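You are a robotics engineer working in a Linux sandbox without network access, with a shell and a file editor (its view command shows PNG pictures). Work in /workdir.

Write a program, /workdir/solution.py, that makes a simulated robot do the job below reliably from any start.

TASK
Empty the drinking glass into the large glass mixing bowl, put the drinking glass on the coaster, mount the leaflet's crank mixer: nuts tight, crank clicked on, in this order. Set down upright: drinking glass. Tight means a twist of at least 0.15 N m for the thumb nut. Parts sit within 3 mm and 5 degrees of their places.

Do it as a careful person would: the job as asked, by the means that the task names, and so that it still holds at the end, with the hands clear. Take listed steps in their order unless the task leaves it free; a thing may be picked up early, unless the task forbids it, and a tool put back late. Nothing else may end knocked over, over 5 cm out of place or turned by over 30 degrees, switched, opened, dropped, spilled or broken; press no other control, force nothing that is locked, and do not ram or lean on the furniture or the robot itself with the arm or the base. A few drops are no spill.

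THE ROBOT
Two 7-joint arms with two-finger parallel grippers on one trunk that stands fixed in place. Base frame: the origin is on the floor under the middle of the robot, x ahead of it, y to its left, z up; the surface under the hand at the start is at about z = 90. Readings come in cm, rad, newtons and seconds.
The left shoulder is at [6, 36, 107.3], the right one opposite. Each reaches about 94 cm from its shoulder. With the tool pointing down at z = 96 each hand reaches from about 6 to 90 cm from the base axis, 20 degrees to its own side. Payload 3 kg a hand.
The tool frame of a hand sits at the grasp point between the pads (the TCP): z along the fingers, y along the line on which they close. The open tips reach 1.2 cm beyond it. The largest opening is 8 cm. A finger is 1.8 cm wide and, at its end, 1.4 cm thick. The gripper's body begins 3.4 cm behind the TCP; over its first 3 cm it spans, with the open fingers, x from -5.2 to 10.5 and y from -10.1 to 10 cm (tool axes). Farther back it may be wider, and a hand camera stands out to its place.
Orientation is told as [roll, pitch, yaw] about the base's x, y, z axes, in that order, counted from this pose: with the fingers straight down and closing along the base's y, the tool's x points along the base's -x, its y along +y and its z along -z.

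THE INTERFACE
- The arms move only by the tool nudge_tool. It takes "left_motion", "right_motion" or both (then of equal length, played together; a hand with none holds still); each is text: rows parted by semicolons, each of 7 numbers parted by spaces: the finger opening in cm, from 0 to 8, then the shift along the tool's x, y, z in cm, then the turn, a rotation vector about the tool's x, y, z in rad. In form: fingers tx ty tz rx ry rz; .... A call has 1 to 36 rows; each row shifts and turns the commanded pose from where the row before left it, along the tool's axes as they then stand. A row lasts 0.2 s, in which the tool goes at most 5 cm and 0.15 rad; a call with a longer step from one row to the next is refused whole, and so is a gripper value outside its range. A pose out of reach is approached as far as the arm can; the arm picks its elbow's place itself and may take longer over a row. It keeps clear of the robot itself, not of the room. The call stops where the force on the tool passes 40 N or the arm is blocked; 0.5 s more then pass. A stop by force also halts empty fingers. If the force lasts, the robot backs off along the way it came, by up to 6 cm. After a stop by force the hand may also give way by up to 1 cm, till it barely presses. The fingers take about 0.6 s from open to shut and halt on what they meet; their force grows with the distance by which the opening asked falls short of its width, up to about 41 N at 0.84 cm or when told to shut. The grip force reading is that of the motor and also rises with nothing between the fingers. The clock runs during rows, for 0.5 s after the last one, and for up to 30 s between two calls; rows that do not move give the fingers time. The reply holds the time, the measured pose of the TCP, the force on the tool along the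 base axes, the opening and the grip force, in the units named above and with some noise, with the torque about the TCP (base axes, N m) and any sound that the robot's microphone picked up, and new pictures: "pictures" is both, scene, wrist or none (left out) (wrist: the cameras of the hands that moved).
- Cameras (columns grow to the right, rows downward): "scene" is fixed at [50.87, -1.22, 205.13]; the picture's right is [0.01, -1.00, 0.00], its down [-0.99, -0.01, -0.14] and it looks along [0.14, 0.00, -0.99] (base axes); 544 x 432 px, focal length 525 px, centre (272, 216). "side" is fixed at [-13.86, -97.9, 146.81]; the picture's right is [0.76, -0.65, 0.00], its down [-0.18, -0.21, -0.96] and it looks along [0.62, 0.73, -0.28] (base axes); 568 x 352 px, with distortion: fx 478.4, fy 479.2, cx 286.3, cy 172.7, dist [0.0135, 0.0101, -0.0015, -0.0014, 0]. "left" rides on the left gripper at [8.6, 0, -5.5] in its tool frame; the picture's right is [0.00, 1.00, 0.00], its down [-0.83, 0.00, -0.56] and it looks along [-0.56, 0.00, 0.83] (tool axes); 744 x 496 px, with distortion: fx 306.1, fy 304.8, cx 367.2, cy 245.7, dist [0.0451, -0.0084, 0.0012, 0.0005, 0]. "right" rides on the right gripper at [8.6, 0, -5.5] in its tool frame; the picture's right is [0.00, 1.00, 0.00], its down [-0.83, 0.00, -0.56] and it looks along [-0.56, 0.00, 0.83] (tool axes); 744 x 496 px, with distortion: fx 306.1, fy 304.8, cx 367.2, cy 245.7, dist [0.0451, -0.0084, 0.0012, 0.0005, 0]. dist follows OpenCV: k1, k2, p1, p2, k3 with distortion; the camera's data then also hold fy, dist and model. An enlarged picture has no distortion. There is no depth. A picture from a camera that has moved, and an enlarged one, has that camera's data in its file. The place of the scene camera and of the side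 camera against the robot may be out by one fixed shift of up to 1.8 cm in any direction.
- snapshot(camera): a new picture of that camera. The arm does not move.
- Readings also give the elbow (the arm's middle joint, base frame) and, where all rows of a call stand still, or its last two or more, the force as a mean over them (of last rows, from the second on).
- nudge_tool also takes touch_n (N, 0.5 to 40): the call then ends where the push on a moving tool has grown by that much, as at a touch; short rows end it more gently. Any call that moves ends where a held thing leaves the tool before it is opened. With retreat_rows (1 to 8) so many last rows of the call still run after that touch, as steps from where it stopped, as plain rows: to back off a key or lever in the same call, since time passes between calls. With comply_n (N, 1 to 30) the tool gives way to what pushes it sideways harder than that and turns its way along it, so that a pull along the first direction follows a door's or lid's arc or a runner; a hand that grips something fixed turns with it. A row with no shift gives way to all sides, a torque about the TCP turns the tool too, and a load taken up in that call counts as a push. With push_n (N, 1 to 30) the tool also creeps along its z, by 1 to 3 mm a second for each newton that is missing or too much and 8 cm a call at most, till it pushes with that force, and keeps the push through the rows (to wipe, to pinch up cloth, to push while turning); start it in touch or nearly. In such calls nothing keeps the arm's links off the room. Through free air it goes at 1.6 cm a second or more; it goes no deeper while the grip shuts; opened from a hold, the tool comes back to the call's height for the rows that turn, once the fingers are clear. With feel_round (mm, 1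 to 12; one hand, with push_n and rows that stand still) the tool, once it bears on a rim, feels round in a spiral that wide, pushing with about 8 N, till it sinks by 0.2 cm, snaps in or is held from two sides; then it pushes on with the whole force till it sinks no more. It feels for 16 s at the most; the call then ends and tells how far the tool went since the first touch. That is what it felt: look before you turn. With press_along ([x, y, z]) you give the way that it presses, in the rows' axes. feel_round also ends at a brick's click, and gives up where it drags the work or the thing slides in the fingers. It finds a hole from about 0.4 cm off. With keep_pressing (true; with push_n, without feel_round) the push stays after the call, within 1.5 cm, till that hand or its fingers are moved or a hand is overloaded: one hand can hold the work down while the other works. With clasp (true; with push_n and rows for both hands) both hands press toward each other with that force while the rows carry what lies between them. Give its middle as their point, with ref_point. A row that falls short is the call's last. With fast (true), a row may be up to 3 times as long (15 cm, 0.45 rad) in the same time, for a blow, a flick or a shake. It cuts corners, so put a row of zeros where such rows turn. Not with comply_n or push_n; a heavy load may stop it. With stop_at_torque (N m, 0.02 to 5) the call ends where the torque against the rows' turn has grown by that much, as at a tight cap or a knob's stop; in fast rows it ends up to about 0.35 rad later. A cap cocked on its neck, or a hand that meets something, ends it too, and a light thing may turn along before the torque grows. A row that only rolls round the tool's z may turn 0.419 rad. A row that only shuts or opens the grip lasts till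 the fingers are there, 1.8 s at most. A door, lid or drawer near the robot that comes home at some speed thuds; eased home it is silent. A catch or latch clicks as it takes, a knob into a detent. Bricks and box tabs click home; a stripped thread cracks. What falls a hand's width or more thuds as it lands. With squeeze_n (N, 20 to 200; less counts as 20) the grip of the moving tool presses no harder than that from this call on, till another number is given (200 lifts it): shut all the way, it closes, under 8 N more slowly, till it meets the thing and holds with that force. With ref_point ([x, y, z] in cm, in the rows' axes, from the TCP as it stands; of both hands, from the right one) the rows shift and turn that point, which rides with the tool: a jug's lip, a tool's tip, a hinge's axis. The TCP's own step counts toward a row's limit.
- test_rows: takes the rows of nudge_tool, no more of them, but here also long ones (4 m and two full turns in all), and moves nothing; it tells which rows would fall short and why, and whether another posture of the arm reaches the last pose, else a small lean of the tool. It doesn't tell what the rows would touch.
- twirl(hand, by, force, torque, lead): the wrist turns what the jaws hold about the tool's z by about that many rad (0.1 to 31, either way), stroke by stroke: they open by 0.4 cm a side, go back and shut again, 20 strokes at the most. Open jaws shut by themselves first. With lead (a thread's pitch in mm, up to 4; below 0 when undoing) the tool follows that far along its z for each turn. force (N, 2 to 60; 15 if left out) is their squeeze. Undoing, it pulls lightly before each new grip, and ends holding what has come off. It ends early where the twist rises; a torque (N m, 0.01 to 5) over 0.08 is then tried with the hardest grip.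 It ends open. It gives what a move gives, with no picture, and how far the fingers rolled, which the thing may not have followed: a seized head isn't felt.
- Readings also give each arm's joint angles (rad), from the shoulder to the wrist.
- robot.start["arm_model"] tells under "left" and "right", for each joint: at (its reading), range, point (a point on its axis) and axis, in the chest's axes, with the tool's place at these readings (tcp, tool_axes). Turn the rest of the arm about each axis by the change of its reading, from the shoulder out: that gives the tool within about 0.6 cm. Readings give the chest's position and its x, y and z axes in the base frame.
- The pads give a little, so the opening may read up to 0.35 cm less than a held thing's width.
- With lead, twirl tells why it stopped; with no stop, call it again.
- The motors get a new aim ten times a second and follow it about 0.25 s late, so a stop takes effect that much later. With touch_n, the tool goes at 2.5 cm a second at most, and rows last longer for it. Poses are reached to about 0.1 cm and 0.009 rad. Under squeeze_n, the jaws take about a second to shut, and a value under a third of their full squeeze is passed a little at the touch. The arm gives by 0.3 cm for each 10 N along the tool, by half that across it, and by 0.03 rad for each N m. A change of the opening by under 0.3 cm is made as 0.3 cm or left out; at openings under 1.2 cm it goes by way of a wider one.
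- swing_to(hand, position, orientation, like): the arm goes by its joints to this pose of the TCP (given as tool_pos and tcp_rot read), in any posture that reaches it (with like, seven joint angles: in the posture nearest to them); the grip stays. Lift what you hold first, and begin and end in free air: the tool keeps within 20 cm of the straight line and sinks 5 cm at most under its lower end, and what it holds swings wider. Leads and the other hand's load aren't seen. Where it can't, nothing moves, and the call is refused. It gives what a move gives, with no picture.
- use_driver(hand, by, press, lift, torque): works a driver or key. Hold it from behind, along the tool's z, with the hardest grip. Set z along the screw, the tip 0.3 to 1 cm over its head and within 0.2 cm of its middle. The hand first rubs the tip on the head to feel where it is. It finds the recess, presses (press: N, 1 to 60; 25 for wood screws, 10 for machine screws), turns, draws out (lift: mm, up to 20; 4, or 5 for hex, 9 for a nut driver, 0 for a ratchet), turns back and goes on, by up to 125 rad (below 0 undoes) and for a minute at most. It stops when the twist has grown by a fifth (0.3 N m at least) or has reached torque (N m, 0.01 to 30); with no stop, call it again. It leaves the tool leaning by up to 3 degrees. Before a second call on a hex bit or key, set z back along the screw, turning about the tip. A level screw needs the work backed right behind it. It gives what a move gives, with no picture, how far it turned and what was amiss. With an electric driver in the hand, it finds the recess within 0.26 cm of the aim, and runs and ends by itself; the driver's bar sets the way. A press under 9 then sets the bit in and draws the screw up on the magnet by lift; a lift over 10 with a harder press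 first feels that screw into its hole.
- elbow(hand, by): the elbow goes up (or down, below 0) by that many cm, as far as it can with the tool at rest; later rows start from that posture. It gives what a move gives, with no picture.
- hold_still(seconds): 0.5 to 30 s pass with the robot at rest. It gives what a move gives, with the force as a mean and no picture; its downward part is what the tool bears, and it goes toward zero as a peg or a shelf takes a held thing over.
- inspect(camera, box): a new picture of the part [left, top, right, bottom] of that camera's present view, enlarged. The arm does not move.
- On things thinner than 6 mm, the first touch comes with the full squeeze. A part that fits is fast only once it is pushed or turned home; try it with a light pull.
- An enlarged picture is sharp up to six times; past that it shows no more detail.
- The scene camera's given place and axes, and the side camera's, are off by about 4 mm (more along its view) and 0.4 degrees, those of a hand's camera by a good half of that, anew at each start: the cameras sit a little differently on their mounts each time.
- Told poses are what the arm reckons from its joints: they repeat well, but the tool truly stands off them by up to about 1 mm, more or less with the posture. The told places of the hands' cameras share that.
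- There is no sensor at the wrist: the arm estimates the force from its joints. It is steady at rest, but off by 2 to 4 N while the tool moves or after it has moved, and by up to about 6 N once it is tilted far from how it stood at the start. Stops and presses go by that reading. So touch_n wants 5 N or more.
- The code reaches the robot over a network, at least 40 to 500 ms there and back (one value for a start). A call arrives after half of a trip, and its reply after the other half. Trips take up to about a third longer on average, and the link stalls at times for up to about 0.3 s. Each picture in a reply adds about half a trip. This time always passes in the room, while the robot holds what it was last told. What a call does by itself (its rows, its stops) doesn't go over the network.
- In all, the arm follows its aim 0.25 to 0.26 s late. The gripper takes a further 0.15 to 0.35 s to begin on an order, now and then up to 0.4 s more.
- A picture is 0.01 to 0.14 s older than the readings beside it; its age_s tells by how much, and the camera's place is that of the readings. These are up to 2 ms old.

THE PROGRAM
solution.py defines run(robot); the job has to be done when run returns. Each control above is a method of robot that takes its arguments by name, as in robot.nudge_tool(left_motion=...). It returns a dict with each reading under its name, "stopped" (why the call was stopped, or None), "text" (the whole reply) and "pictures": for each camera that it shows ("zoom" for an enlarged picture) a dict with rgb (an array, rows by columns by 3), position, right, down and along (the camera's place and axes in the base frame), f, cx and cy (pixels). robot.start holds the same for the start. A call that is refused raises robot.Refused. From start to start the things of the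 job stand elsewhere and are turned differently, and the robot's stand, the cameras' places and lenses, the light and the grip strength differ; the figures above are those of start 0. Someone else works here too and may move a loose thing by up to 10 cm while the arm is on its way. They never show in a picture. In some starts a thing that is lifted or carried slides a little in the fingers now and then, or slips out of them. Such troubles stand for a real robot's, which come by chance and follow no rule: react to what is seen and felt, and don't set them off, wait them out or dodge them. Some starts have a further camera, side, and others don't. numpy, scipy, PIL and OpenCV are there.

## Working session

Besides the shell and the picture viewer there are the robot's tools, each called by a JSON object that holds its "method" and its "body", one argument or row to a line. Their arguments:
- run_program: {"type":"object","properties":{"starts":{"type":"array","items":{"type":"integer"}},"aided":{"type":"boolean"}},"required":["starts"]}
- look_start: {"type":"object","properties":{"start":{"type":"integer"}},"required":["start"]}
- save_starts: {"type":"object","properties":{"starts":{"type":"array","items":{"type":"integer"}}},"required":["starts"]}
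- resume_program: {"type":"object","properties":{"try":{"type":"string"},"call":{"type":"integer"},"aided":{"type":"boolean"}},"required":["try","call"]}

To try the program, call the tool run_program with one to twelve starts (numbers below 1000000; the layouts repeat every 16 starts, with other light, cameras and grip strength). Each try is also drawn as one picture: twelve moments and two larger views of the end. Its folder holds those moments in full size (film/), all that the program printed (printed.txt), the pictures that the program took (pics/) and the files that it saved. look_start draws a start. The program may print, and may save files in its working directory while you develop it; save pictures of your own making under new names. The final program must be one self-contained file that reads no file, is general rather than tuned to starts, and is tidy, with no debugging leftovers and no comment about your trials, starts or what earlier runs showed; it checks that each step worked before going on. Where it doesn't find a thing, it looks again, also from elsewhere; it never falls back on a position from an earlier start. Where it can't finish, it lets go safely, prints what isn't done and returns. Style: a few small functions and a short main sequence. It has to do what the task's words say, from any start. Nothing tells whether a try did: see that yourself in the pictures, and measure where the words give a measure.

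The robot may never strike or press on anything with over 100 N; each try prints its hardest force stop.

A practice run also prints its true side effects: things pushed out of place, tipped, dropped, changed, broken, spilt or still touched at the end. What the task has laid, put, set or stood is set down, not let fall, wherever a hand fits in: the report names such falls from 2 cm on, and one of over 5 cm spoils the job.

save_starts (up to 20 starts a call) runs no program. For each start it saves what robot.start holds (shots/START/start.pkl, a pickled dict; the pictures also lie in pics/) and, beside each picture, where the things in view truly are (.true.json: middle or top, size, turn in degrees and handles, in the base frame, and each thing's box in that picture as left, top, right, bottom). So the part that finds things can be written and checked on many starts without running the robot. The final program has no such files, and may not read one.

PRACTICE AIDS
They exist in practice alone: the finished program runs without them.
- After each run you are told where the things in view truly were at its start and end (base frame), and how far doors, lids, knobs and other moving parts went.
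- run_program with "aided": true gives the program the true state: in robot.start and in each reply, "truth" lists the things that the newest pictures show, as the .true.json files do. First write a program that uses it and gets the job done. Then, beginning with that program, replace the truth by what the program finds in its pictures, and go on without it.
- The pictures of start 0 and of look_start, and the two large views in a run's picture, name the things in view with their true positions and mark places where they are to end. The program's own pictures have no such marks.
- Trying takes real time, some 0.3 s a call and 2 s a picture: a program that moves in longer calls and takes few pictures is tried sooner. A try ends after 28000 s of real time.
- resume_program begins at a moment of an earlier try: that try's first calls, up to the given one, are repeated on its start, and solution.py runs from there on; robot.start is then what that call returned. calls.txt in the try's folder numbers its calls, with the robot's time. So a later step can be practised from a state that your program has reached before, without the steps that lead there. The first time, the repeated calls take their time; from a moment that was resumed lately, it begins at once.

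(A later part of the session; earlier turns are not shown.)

```bash
cd /workdir; wc -l src/*.py dev/*.py; cat src/a_geo.py src/b_shapes.py
```

```text
   164 src/a_geo.py
    74 src/b_shapes.py
   103 src/c_vis.py
   210 src/d_find.py
   100 src/e_arm.py
   214 src/f_plan.py
   290 src/g_job.py
    95 src/h_main.py
   135 dev/base.py
     9 dev/build.py
    12 dev/bz.py
    48 dev/cal1.py
    22 dev/cal2.py
     8 dev/cal3.py
     7 dev/cal4.py
    11 dev/cal5.py
    10 dev/det1.py
    14 dev/det2.py
    50 dev/dims.py
    42 dev/dims2.py
    17 dev/exp.py
    18 dev/fit1.py
   116 dev/hooks.py
     8 dev/lay.py
    15 dev/lay2.py
    16 dev/lf.py
    75 dev/lib.py
    16 dev/mont.py
    45 dev/pl1.py
    31 dev/pl2.py
    34 dev/t1.py
    48 dev/t2.py
    74 dev/t3.py
    37 dev/t4.py
    19 dev/t5.py
    14 dev/t6.py
    14 dev/t7.py
    10 dev/t8.py
    22 dev/top.py
    47 dev/util.py
  2294 total
"""Pours the glass into the bowl, sets it on the coaster and mounts the crank mixer.

Lengths are in cm and angles in rad. A pose is a 4 x 4 matrix in the base frame.
Things are found by fitting their shapes to the pictures of the hand cameras.
"""
from collections import namedtuple
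from functools import lru_cache
from itertools import accumulate, product

import cv2
import numpy as np
from numpy import cos, pi, radians, sin
from numpy.linalg import inv, norm
from scipy.spatial import ConvexHull, cKDTree

TABLE = 90.0
X, Y, Z = np.eye(3)


class Trouble(Exception):
    """A step did not work."""


# ---------------------------------------------------------------- poses

def turn(axis, angle=1.0):
    pose = np.eye(4)
    pose[:3, :3] = cv2.Rodrigues(np.asarray(axis, float) * angle)[0]
    return pose


def shift(x=0.0, y=0.0, z=0.0):
    pose = np.eye(4)
    pose[:3, 3] = x, y, z
    return pose


def frame(axes, origin):
    return np.r_[np.transpose([*axes, origin]), [[0, 0, 0, 1]]]


def about(point, pose):
    return shift(*point) @ pose @ shift(*-np.asarray(point, float))


def apply(pose, points):
    return np.asarray(points, float) @ pose[:3, :3].T + pose[:3, 3]


def place(pose):
    return pose[:3, 3]


def rotvec(pose, start=np.eye(4)):
    return cv2.Rodrigues(pose[:3, :3] @ start[:3, :3].T)[0].ravel()


def heading(vector):
    return np.arctan2(vector[1], vector[0])


def unit(vectors):
    return vectors / (norm(vectors, axis=-1, keepdims=True) + 1e-12)


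def tool_pose(position, yaw=0.0, pitch=0.0, roll=0.0):
    return shift(*position) @ turn(Z, yaw) @ turn(Y, pitch) @ turn(X, roll) @ turn(Y, pi)


def between(start, end, step, angle):
    """Poses on the straight way from start (left out) to end."""
    way, spin = place(end) - place(start), rotvec(end, start)
    count = int(max(norm(way) / step, norm(spin) / angle)) + 1
    return [shift(*way * t) @ about(place(start), turn(spin, t)) @ start for t in np.arange(1, count + 1) / count]


# ---------------------------------------------------------------- shapes

def circle(radius, z, x=0.0, y=0.0, count=24, start=0.0, end=2 * pi):
    angles = np.linspace(start, end, count, endpoint=end - start < 6)
    return np.c_[x + radius * cos(angles), y + radius * sin(angles), np.full(count, z)]


def lathe(*profile, x=0.0, y=0.0, count=24):
    return np.vstack([circle(radius, z, x, y, count) for radius, z in profile])


def box(xs, ys, zs):
    xs, ys, zs = [(-v, v) if np.isscalar(v) else v for v in (xs, ys, zs)]
    return np.array(list(product(xs, ys, zs)), float)


def hull_edges(points, spacing):
    """Face planes of a convex piece, and samples of its edges: point, tangent, both normals, length."""
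    hull = ConvexHull(points)
    samples = []
    for face, corners in enumerate(hull.simplices):
        for k, other in enumerate(hull.neighbors[face]):
            first, second = hull.equations[[face, other], :3]
            if face < other and first @ second < 0.99999:
                a, b = points[np.delete(corners, k)]
                count = int(norm(b - a) / spacing) + 1
                samples += [[*a + (b - a) * (i + 0.5) / count, *unit(b - a), *first, *second, norm(b - a) / count]
                            for i in range(count)]
    return np.unique(hull.equations.round(5), axis=0), np.array(samples)


def loop_edges(loop, normal=Z):
    """Samples of a closed line on a face."""
    sides = np.roll(loop, -1, 0) - loop
    normals = np.tile(normal, (len(loop), 2))
    return np.c_[loop + sides / 2, unit(sides), normals, norm(sides, axis=1)]


PLAIN, DARK, RED, RIM, HIDDEN = range(5)


class Shape:
    """Convex pieces and lines on them, each with its tone, and further points that are in the way."""

    def __init__(self, pieces=(), lines=(), bulk=(), spacing=0.3):
        self.solids, samples, tones, sharp = [], [np.zeros((0, 13))], [], []
        for tone, points in pieces:
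            planes, edges = hull_edges(points, spacing)
            middle = points.mean(0)
            self.solids.append((planes, middle, norm(points - middle, axis=1).max()))
            samples.append(edges)
            tones += [tone] * len(edges)
            sharp += list((edges[:, 6:9] * edges[:, 9:12]).sum(1) < 0.75)
        for tone, loop in lines:
            samples.append(loop_edges(loop))
            tones += [tone] * len(loop)
            sharp += [True] * len(loop)
        self.edges, self.tones, self.sharp = np.vstack(samples), np.array(tones), np.array(sharp, bool)
        self.corners = np.vstack([*[points for _, points in pieces], *bulk])
        cloud = np.vstack([self.edges[:, :3], *bulk])
        self.cloud = cloud[np.unique((cloud / 0.45).round(), axis=0, return_index=True)[1]]

    def distance(self, points, reach):
        """How near the points come to the pieces, up to reach."""
        for planes, middle, radius in self.solids:
            near = points[((points - middle) ** 2).sum(1) < (radius + reach) ** 2]
            if len(near):
                reach = min(reach, (near @ planes[:, :3].T + planes[:, 3]).max(1).min())
        return reach

    def hides(self, points, eye, swell=-0.03):
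        """Which of the points lie behind a piece, as seen from eye."""
        hidden = np.zeros(len(points), bool)
        rays = points - eye
        for planes, middle, radius in self.solids:
            near = norm(np.cross(unit(rays), middle - eye), axis=1) < radius + 1
            slope = rays[near] @ planes[:, :3].T + 1e-9
            meet = (swell - planes[:, 3] - planes[:, :3] @ eye) / slope
            hidden[near] |= np.where(slope < 0, meet, 0).max(1) < np.where(slope > 0, meet, 1).min(1).clip(None, 1)
        return hidden

    def outline(self, eye):
        """Indices of the edge samples seen from eye, and which of them lie on the silhouette."""
        rays = eye - self.edges[:, :3]
        first, second = (rays * self.edges[:, 6:9]).sum(1) > 0, (rays * self.edges[:, 9:12]).sum(1) > 0
        seen = np.flatnonzero(((first != second) | (first & self.sharp) | (self.tones == RIM)) & (self.tones != HIDDEN))
        seen = seen[~self.hides(self.edges[seen, :3], eye)]
        return seen, (first != second)[seen]


def both_ends(items):
    return items + [(tone, points * [-1, -1, 1]) for tone, points in items]


def arc_piece(inner, outer, low, high, start, end):
    return np.vstack([circle(r, z, count=3, start=start, end=end) for r in (inner, outer) for z in (low, high)])


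def bowl_shape(radius, height):
    wall = [circle(radius * np.interp(z / height, [0, 0.15, 0.3, 0.5, 0.75, 1], [0.45, 0.62, 0.75, 0.87, 0.96, 1]), z,
                   count=120) for z in np.linspace(0, height, 14)]
    return Shape(lines=[(RIM, circle(radius - 0.2, height - 0.15, count=120))], bulk=wall)


def board_shape(length, width, *pieces):
    top = list(product(np.arange(-length / 2, length / 2, 0.8), np.arange(-width / 2, width / 2, 0.8), [0.8]))
    return Shape([(PLAIN, box(length / 2, width / 2, (0, 0.8))), *pieces], bulk=[top], spacing=0.5)


def leaflet_shape():
    """A leaning sheet, known by its edges and by the first and the last of its pictures."""
    face = shift(-9.65) @ turn(Y, -pi / 3)
    prints = [circle(4.2, 0, 6.9, -15.1, 40), circle(4.45, 0, 0, 15.1, 40) * [0.78, 1, 1] + 19.5 * X]
    sheet = list(product(np.linspace(0, 30.6, 36), np.linspace(-21, 21, 50), [0]))
    return Shape([(PLAIN, apply(face, box((0.4, 30.6), 21, (-0.1, 0))))], [(PLAIN, apply(face, loop)) for loop in prints * 2],
                 [apply(face, sheet)], spacing=1)


STUD, HOLE = 8.2, 2.15

SHAPES = {
    'bridge': Shape(both_ends([(PLAIN, lathe((0.9, 0), (0.9, 0.6), x=STUD)),
                               (PLAIN, lathe((0.3, 0.6), (0.3, 2.65), (0.2, 2.8), x=STUD, count=12)),
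                               *[(HIDDEN, arc_piece(10.4, 12.2, -2.2, -0.4, a, a + 0.18)) for a in (-0.36, -0.18, 0, 0.18)]])
                    + [(PLAIN, box(10.8, 2.4, (-1, 0)))],
                    both_ends([(PLAIN, circle(1.575, 0, HOLE, count=36))])),
    'gearbox': Shape([(RED, box(9.6, 2, (0, 0.4))), (RED, np.r_[box(4.04, 2.07, (0.4, 2.65)), box(3.82, 1.85, (2.97, 2.97))]),
                      (PLAIN, lathe((1.1, 3), (1.1, 3.28))), (PLAIN, lathe((0.49, 3.28), (0.49, 4.55), (0.38, 4.7)))],
                     both_ends([(PLAIN, circle(0.39, 0.4, STUD, count=16))])),
    'beater': Shape([(DARK, lathe((1.88, 0), (1.88, 0.4))), (DARK, lathe((1.5, 0), (1.5, -0.85), (1.2, -1.4))),
                     (PLAIN, lathe((0.7, 0.4), (0.7, 1.85), (0.45, 2.1), count=16)),
                     (PLAIN, lathe((0.25, -1.4), (0.25, -3.85), count=12)),
                     (PLAIN, lathe((0.25, -3.85), (1.05, -5.5), (1.35, -6.9), (1.35, -8.1), (0.88, -9.2), (0.1, -9.6), count=16))]),
    'nut': Shape([(DARK, lathe((1.33, 0.62), (1.33, 1.48), (1.24, 1.6))), (HIDDEN, lathe((0.7, 0), (0.7, 0.62), count=12))],
                 [(PLAIN, circle(0.32, 1.6, count=12))] * 3),
    'crank': Shape([(PLAIN, lathe((1.1, 0), (1.1, 1.9))), (PLAIN, box((0.85, 6.25), 0.65, (0, 1.1))),
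                    (DARK, lathe((0.65, 1.1), (1.2, 3.3), (1.2, 4.05), (0.8, 4.6), x=5.6))]),
    'glass': Shape([(HIDDEN, lathe((3, 0), (4.06, 10.6)))], [(RIM, circle(3.98, 10.7, count=72))]),
    'bowl': bowl_shape(11.4, 10.3),
    'side bowl': bowl_shape(9.9, 9.0),
    'coaster': Shape([(PLAIN, lathe((4.8, 0), (4.8, 0.6), count=48))]),
    'mixer board': board_shape(34, 23, (PLAIN, box((3.8, 15.8), (-8.4, -4), (10.7, 11.2))),
                               *[(PLAIN, box(0.27, 0.27, (0.8, 10.7)) + (9.8 + x, y - 6.2, 0))
                                 for x, y in product((-5.7, 5.7), (-1.9, 1.9))]),
    'crank board': board_shape(13, 15, *[(PLAIN, lathe((0.25, 0.8), (0.25, 1.6), x=-3.5, y=y, count=8)) for y in (-3.5, 3.5)]),
    'leaflet': leaflet_shape(),
}

PALM = Shape([(HIDDEN, points) for points in (
    np.r_[box(1.8, 9.6, (-3.4, -3.4)), box(2.1, 10.2, (-4.4, -10.7))], box((-5.2, -2), 1.6, (-8.4, -4.4)),
    box((7.3, 10.9), 1.3, (-8.6, -4.9)), np.r_[box((2, 4), 0.8, (-10.7, -9)), box((8, 9), 0.8, (-8.6, -7))],
    lathe((4.6, -9.5), (4.6, -17), count=12), box(3, 9.5, (-16, -10.7)))], spacing=2)


@lru_cache
def fingers(opening):
    pad = box(0.9, (0, 1.35), (-0.6, 1.2))
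    shank = np.r_[box(0.9, (0.7, 1.35), (-0.6, -0.6)), box(1.05, (0.7, 2.45), (-2.2, -3.4))]
    return Shape(both_ends([(HIDDEN, points + Y * opening / 2) for points in (pad, shank)]), spacing=2)


OPEN_PADS = Shape(both_ends([(DARK, box(0.89, (4.01, 4.89), (-0.57, 1.19)))]), spacing=0.1)
```

View /workdir/pics/m.png

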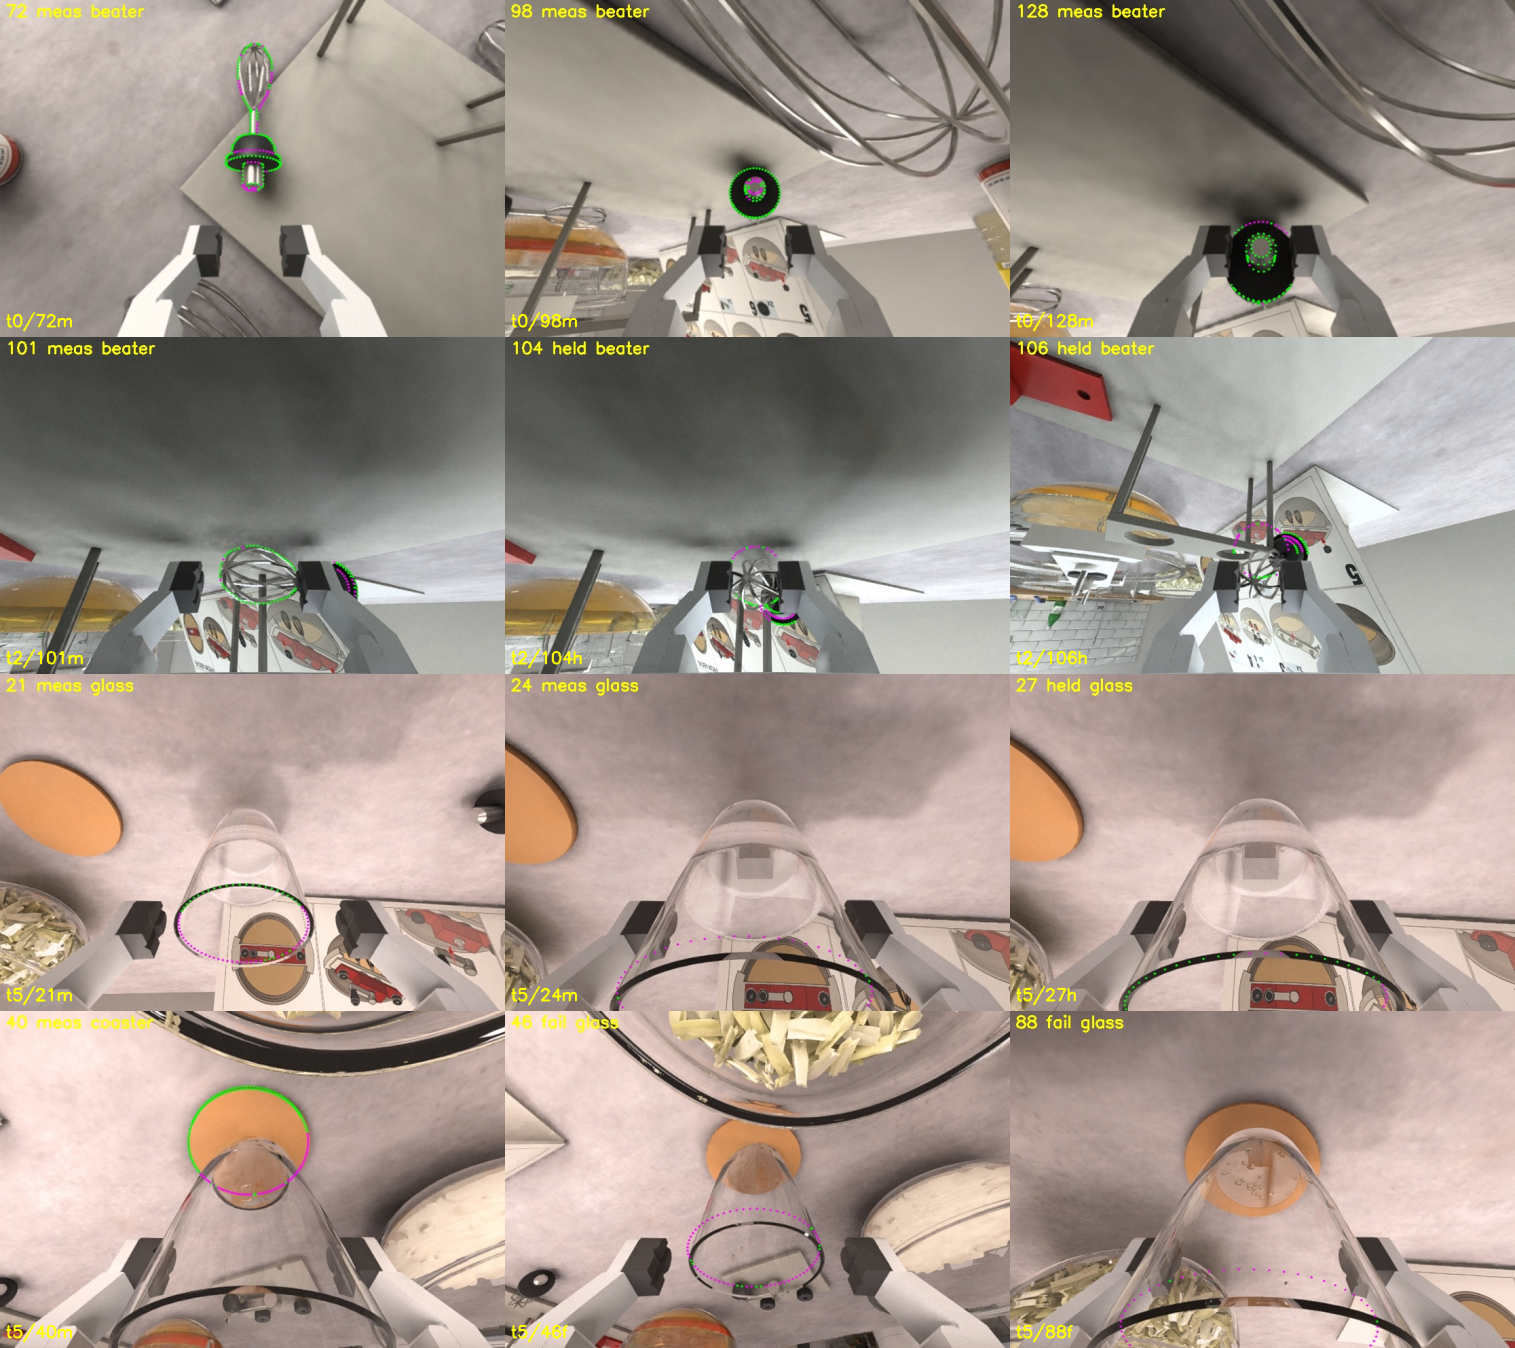

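```bash
cd /workdir; cat src/c_vis.py src/d_find.py
```

```text
# ---------------------------------------------------------------- pictures

class View:
    """A picture with its camera's pose and the things that may hide others in it."""

    def __init__(self, picture, correction=np.eye(4), screens=()):
        self.camera = correction @ frame([picture[key] for key in ('right', 'down', 'along')], picture['position'])
        self.eye = place(self.camera)
        self.focal = np.array([picture['f'], picture.get('fy', picture['f'])])
        self.centre = np.array([picture['cx'], picture['cy']]) - 0.5
        self.lens = picture.get('dist', np.zeros(5))
        self.image = np.log(picture['rgb'].astype(np.float32) + 16)
        self.screens, self.layers = list(screens), {}

    def project(self, points):
        local = (points - self.eye) @ self.camera[:3, :3]
        x, y = np.moveaxis((local[..., :2] / np.maximum(local[..., 2:], 0.1)).clip(-2, 2), -1, 0)
        k1, k2, p1, p2, _ = self.lens
        r2 = x * x + y * y
        scale = 1 + k1 * r2 + k2 * r2 * r2 + 2 * (p1 * y + p2 * x)
        return (np.stack([x * scale + p2 * r2, y * scale + p1 * r2], -1) * self.focal + self.centre).astype(np.float32)

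    def sees(self, points, screens=()):
        pixels = self.project(points)
        seen = ((pixels > 2) & (pixels < np.array(self.image.shape[1::-1]) - 3)).all(1)
        for shape, pose in [*self.screens, *screens]:
            seen[seen] = ~shape.hides(apply(inv(pose), points[seen]), apply(inv(pose), self.eye), 0.06)
        return seen

    def sample(self, pixels, level=0):
        """The log colours at the pixels, blurred over some 2 ** (level / 2) of them."""
        if level not in self.layers:
            self.layers[level] = cv2.GaussianBlur(self.image, None, 0.7 * 2 ** (level / 2))
        return cv2.remap(self.layers[level], pixels, None, cv2.INTER_LINEAR, borderMode=cv2.BORDER_REPLICATE)


OFFSETS = np.arange(-13, 14)


def match_edges(shape, pose, view, spread, screens=()):
    """For each edge sample in view: its place, the direction across it, how far off the
    picture shows an edge, that edge's strength (0 to 1) and the length that the sample stands for."""
    index, on_outline = shape.outline(apply(inv(pose), view.eye))
    seen = view.sees(apply(pose, shape.edges[index, :3]), screens)
    edges, tones, on_outline = shape.edges[index[seen]], shape.tones[index[seen]], on_outline[seen]
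    if len(edges) < 3:
        return np.zeros((0, 9))
    points, tangents = apply(pose, edges[:, :3]), edges[:, 3:6] @ pose[:3, :3].T
    rays = points - view.eye
    across = np.cross(unit(rays), tangents)
    lengths = edges[:, 12] * norm(across, axis=1)
    across = unit(across) * np.sign((across * ((edges[:, 6:9] + edges[:, 9:12]) @ pose[:3, :3].T)).sum(1) + 1e-9)[:, None]
    pixel = np.median(rays @ view.camera[:3, 2]) / view.focal[0]
    step = max(spread / 4, 0.6 * pixel, 0.05 * (tones == RIM).any())
    lines = points[:, None] + OFFSETS[:, None] * step * across[:, None]
    level = int(max(0, 2 * np.log2(step / pixel / 0.7)))
    slide = 2 * step * tangents[:, None]
    before, after = view.sample(view.project(lines - slide), level), view.sample(view.project(lines + slide), level)
    colours = (before + after + view.sample(view.project(lines), level)) / 3
    change = colours[:, 4:] - colours[:, :-4]
    tone = np.where(on_outline | (tones == RIM), tones, PLAIN)[:, None]
    ridge = cv2.blur(colours.mean(2), (3, 1))
    ridge = cv2.morphologyEx(ridge, cv2.MORPH_BLACKHAT, np.ones((1, int(0.45 / step) * 2 + 3)))[:, 2:-2]
    response = np.select([tone == DARK, tone == RED, tone == RIM],
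                         [change.mean(2), change[..., 1] - change[..., 0], cv2.blur(ridge, (int(0.15 / step) * 2 + 1, 1))],
                         norm(change, axis=2) / 1.7)
    left, middle, right = response[:, :-2], response[:, 1:-1], response[:, 2:]
    contrast = (middle - 0.5 * norm(after - before, axis=2)[:, 3:-3] / 1.7).clip(0)
    strength = np.where((middle > left) & (middle >= right), contrast ** 2, 0)
    strength /= strength + np.where(tone == PLAIN, 0.07, 0.2) ** 2
    offsets = step * (OFFSETS[3:-3] + ((left - right) / (2 * (left + right - 2 * middle) - 1e-9)).clip(-0.5, 0.5))
    best = np.arange(len(points)), (strength * np.exp(-0.5 * (offsets / (6 * step)) ** 2)).argmax(1)
    return np.c_[points, across, offsets[best], strength[best], lengths]


def support(matches, tolerance):
    """The share of a shape's visible edges that the pictures bear out."""
    agree = matches[:, 7] * np.exp(-0.5 * (matches[:, 6] / tolerance) ** 2)
    return agree @ matches[:, 8] / (matches[:, 8].sum() + 2)


def fit(shape, guess, views, doubt, spreads=(0.5, 0.25, 0.12, 0.06), axes=None, screens=()):
    """The pose near guess that suits the views best, and its support.

    doubt: how far guess may be off along and about the axes (the base's, if none are given)."""
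    axes = shift(*place(guess)) if axes is None else axes
    change, pose = np.zeros(6), guess
    for spread in np.repeat(spreads, 2):
        matches = np.vstack([match_edges(shape, pose, view, spread, screens) for view in views])
        points, across = apply(inv(axes), matches[:, :3]), matches[:, 3:6] @ axes[:3, :3]
        slopes, step = np.c_[across, np.cross(points - change[:3], across)], np.zeros(6)
        for _ in range(4):
            left = matches[:, 6] - slopes @ step
            weights = matches[:, 7] * matches[:, 8] / (1 + (left / spread * 1.5) ** 2) ** 2 / spread ** 2
            prior = np.asarray(doubt, float) ** -2
            step = np.linalg.solve((slopes.T * weights) @ slopes + np.diag(prior),
                                   (slopes.T * weights) @ matches[:, 6] - prior * change)
        change = change + step
        pose = axes @ shift(*change[:3]) @ turn(change[3:]) @ inv(axes) @ guess
    matches[:, 6] -= slopes @ step
    return pose, support(matches, max(spreads[-1], 0.08))


# ---------------------------------------------------------------- finding things

CELL = 0.3
GRID = np.stack(np.meshgrid(np.arange(26, 116, CELL), np.arange(-72, 72, CELL), indexing='ij'), -1)


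def stands_out(colours, size, how):
    return cv2.morphologyEx(colours.mean(2), how, np.ones((int(size / CELL) | 1,) * 2))


CUES = {
    'dark': lambda c: stands_out(c, 6, cv2.MORPH_BLACKHAT) * 2.5 - 0.8,
    'line': lambda c: stands_out(c, 1.2, cv2.MORPH_BLACKHAT) * 5 - 0.2,
    'faint line': lambda c: stands_out(c, 1.2, cv2.MORPH_BLACKHAT) * 16 - 0.5,
    'busy': lambda c: stands_out(c, 1.6, cv2.MORPH_GRADIENT) * 12 - 1.6,
    'white': lambda c: c.mean(2) * 1.5 + 0.3,
    'red': lambda c: (c @ [1, -1, 0] - abs(c @ [0, 1, -1])) * 2.5,
    'tan': lambda c: c @ [2.5, 0, -2.5],
    'green': lambda c: np.where(abs(c @ [1, 0, -1]) < 0.3, c @ [-8, 16, -8] + 0.2, 0),
}


def overhead(views, z, cue):
    """A map of how strongly the views show a cue at height z."""
    points = np.dstack([GRID, np.full(GRID.shape[:2], z)])
    coarse = points[2::4, 2::4]
    total, count = 0, 0.5
    for view in views:
        seen = view.sees(coarse.reshape(-1, 3)).reshape(coarse.shape[:2]) & (norm(coarse - view.eye, axis=2) < 62)
        seen = cv2.resize(seen.astype(np.float32), GRID.shape[1::-1]) > 0.99
        colours = view.sample(view.project(points), 1)
        total = total + seen * CUES[cue](colours - np.median(colours[seen][::7], axis=0)).clip(0, 1)
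        count = count + seen
    return (total / count).astype(np.float32)


def peaks(chart, size, count, least=0.1):
    """Poses on the table where a map looks like a ring or disc (outer, inner radius) or a bar ([length, width])."""
    bar = isinstance(size, list)
    span = np.arange(-(reach := int((norm(size) / 2 if bar else size[0]) / CELL) + 6), reach + 1) * CELL
    x, y = np.meshgrid(span, span, indexing='ij')
    yaws = np.linspace(0, pi, int(size[0] * max(1, 2 / size[1])), endpoint=False) if bar else [0.0]
    scores = []
    for yaw in yaws:
        if bar:
            out = np.maximum(abs(x * cos(yaw) + y * sin(yaw)) - size[0] / 2, abs(y * cos(yaw) - x * sin(yaw)) - size[1] / 2)
        else:
            out = np.maximum(np.hypot(x, y) - size[0], size[1] - np.hypot(x, y))
        inside, around = (out <= 0) & (out > -2.5), (out > 0.3) & (out < 1.5)
        scores.append(cv2.filter2D(chart, -1, (inside / inside.sum() - around / around.sum()).astype(np.float32)))
    best, found = np.max(scores, 0), []
    while len(found) < count and best.max() > least:
        at = np.unravel_index(best.argmax(), best.shape)
        found.append(shift(*GRID[at], TABLE) @ turn(Z, yaws[int(np.argmax([score[at] for score in scores]))]))
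        best[norm(GRID - GRID[at], axis=2) < max(2, 0.3 * size[0])] = 0
    return found


ROUND = ('beater', 'nut', 'glass', 'bowl', 'side bowl', 'coaster')


class Thing:
    """base: the thing on which it has been seated, if any."""

    def __init__(self, kind, pose, score=1.0):
        self.kind, self.shape, self.pose, self.score = kind, SHAPES[kind], pose, score
        self.base, self.tight = None, False

    def settle(self, things):
        """Lets the thing rest on the table or a board, and gives a lying beater a level y axis."""
        if self.kind != 'beater' and self.pose[2, 2] > 0.994:
            self.pose = shift(*self.at) @ turn(Z, heading(self.pose[:3, 0]))
        points = apply(self.pose, self.shape.corners)
        heights = points[:, 2] - TABLE
        for board in [thing for thing in things if 'board' in thing.kind and 'board' not in self.kind]:
            heights -= 0.8 * (abs(apply(inv(board.pose), points)[:, :2]) < board.shape.corners.max(0)[:2]).all(1)
        if abs(heights.min()) < 0.7 and not self.hangs:
            self.pose = shift(z=-heights.min()) @ self.pose
        if self.kind == 'beater' and not self.hangs:
            self.pose = self.pose @ turn(Z, heading(-self.pose[2]))

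    def refit(self, views, doubt, screens, axes=None, guess=None):
        """The pose near the known one that suits the views, and its support. A round thing keeps its spin."""
        guess = self.pose if guess is None else guess
        pose, score = fit(self.shape, guess, views, doubt, axes=axes, screens=screens)
        return pose @ turn(Z, rotvec(inv(pose) @ guess)[2] * (self.kind in ROUND)), score

    def distance(self, pose):
        """How far the thing is from a pose, at its farthest corner."""
        return norm(apply(self.pose, self.shape.corners) - apply(pose, self.shape.corners), axis=1).max()

    @property
    def hangs(self):
        return self.kind == 'beater' and self.pose[2, 2] > 0.7

    @property
    def at(self):
        return place(self.pose)

    @property
    def middle(self):
        return apply(self.pose, self.shape.cloud.mean(0))


def all_ways(pose, count):
    return [turn(Z, angle) @ pose for angle in np.arange(count) * 2 * pi / count]


# For each kind: the cue that shows it, at what height and size, the number of places to try,
# the poses that it may have there, and how far it may then be off in height and in tilt.
LOOKS = {
    'bowl': [('line', 10.2, (11.5, 10.9), 2, [shift()], 0.15, 0.003)],
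    'side bowl': [('line', 8.9, (10, 9.4), 4, [shift()], 0.15, 0.003)],
    'leaflet': [('faint line', 0, [42, 1], 8, [turn(Z, -pi / 2) @ shift(9.65, y) for y in range(-13, 14)], 0.1, 0.003)],
    'mixer board': [('green', 0.8, [34, 23], 3, all_ways(shift(), 2), 0.1, 0.003)],
    'crank board': [('green', 0.8, [15, 13], 4, all_ways(shift(), 4), 0.1, 0.003)],
    'bridge': [('white', 3, [21.6, 4.8], 5, [shift(x, 0, 2.8) for x in range(-5, 6)], 0.5, 0.03)],
    'gearbox': [('red', 1.3, [19.2, 4], 3, [shift(z=0.6)], 0.5, 0.03)],
    'glass': [('line', 10.8, (4.25, 3.7), 4, [shift(z=0.2)], 0.3, 0.003)],
    'coaster': [('tan', 0.6, (4.8, 0), 4, [shift()], 0.1, 0.003)],
    'beater': [('dark', 1.9, (1.5, 0), 14, all_ways(shift(z=2.3) @ turn(Y, 1.5) @ shift(z=0.55), 16), 0.5, 0.1),
               ('dark', 11.2, (1.9, 0), 8, [shift(z=11.2), shift(z=10.4)], 0.5, 0.2)],
    'crank': [('dark', 1.9, (1.5, 0), 14, all_ways(shift(-5.6, 0, 0.7), 18)
               + all_ways(shift(z=1.9) @ turn(X, 1.43) @ shift(-5.6, 0, -3), 18)
               + all_ways(shift(z=1.9) @ turn(X, -1.43) @ shift(-5.6, 0, -3), 18), 0.4, 0.08)],
    'nut': [('dark', 1.9, (1.5, 0), 14, [shift(z=0.6)], 0.5, 0.02)],
}


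OPAQUE = ('leaflet', 'mixer board', 'bridge', 'gearbox')


def screens_of(things):
    return [(thing.shape, thing.pose) for thing in things if thing.kind in OPAQUE]


def best_views(views, point, count, screens):
    clear = [view for view in views if view.sees(point + np.eye(3) + 0.3 * Z, screens).all()]
    return sorted(clear, key=lambda view: norm(view.eye - point))[:count]


def candidates(kind, views, known, spots):
    """Fits of a kind at the places where its cue shows. spots keeps the places found for each cue."""
    shape, screens, rough = SHAPES[kind], screens_of(known), []
    for cue, z, size, count, poses, rise, tilt in LOOKS[kind]:
        if (key := (cue, z, str(size))) not in spots:
            spots[key] = peaks(overhead(views, TABLE + z, cue), size, count, 0.2 if cue == 'dark' else 0.02)
        for spot in spots[key]:
            near = best_views(views, place(spot) + z * Z, 5, screens if cue == 'dark' else ())
            if len(near) < 2:
                continue
            guesses = sorted([spot @ pose for pose in poses], key=lambda guess: -support(np.vstack(
                [match_edges(shape, guess, view, 0.3) for view in near[:2]]), 0.3))
            doubt = [1.5, 1.5, rise, tilt, tilt, 0.2]
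            rough += [(*fit(shape, guess, near[:3], doubt, (0.7, 0.35), screens=screens), near, doubt)
                      for guess in guesses[:3]]
    rough = [trial for trial in sorted(rough, key=lambda trial: -trial[1])
             if np.mean([view.sees(apply(trial[0], shape.edges[::5, :3]), screens) for view in trial[2]]) > 0.25]
    return [Thing(kind, *fit(shape, pose, near, doubt, (0.3, 0.2, 0.12), screens=screens))
            for pose, _, near, doubt in rough[:12 if kind == 'beater' else 6]]


# The kinds in the order of search, with how many of each there are and the support that a find needs.
SOUGHT = [{'bowl': (1, 0.25), 'side bowl': (2, 0.22)}, {'leaflet': (1, 0.3)}, {'mixer board': (1, 0.35)},
          {'crank board': (1, 0.4)}, {'bridge': (1, 0.45)}, {'gearbox': (1, 0.38)}, {'glass': (1, 0.3)},
          {'coaster': (1, 0.35)}, {'crank': (1, 0.4), 'nut': (2, 0.36), 'beater': (2, 0.25)}]


def needed(kind):
    return next(group[kind][1] for group in SOUGHT if kind in group)


def doubt_of(thing):
    """How far a thing may be off its known pose, along and about the base's axes."""
    tilt = LOOKS[thing.kind][0][-1] if thing.kind in ('beater', 'crank') else 0.004
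    return [0.6, 0.6, 0.2 if thing.kind in ('beater', 'crank') else 0.08, tilt, tilt, 0.1]


def overlap(one, other):
    points = apply(inv(other.pose) @ one.pose, one.shape.edges[::3, :3])
    if one.kind == other.kind or 'bowl' in one.kind and 'bowl' in other.kind:
        return norm(one.middle - other.middle) < (2 if one.kind in ('nut', 'beater') else 10)
    return 'board' not in other.kind and other.shape.distance(points, 0) < -0.4


def find_things(views, known):
    """The known things and all others that the views show."""
    things, spots = list(known), {}
    for group in SOUGHT:
        lacking = lambda kind: sum(thing.kind == kind for thing in things) < group[kind][0]
        finds = [thing for kind in filter(lacking, group) for thing in candidates(kind, views, things, spots)]
        for thing in sorted(finds, key=lambda find: -find.score):
            if lacking(thing.kind) and thing.score > group[thing.kind][1] and not any(overlap(thing, other) for other in things):
                thing.settle(things)
                things.append(thing)
    return things


def find_clutter(views, things):
    """Points over whatever else lies on the table, and places where the table is bare."""
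    busy = GRID[::3, ::3][overhead(views, TABLE + 1, 'busy')[::3, ::3] > 0.55]
    unknown = busy[cKDTree(busy).query(busy, 8)[0][:, -1] < 2]
    for thing in things:
        distances = cKDTree(apply(thing.pose, thing.shape.cloud)[:, :2]).query(unknown)[0]
        unknown = unknown[distances > (2 if 'board' in thing.kind else 6)]
    taken = cKDTree(np.vstack([busy, *[apply(thing.pose, thing.shape.cloud)[:, :2] for thing in things]]))
    places = np.array(list(product(range(35, 56, 4), range(-32, 33, 4))))
    return np.vstack([np.c_[unknown, np.full(len(unknown), TABLE + z)] for z in (2, 5.2)]), places[taken.query(places)[0] > 9]
```

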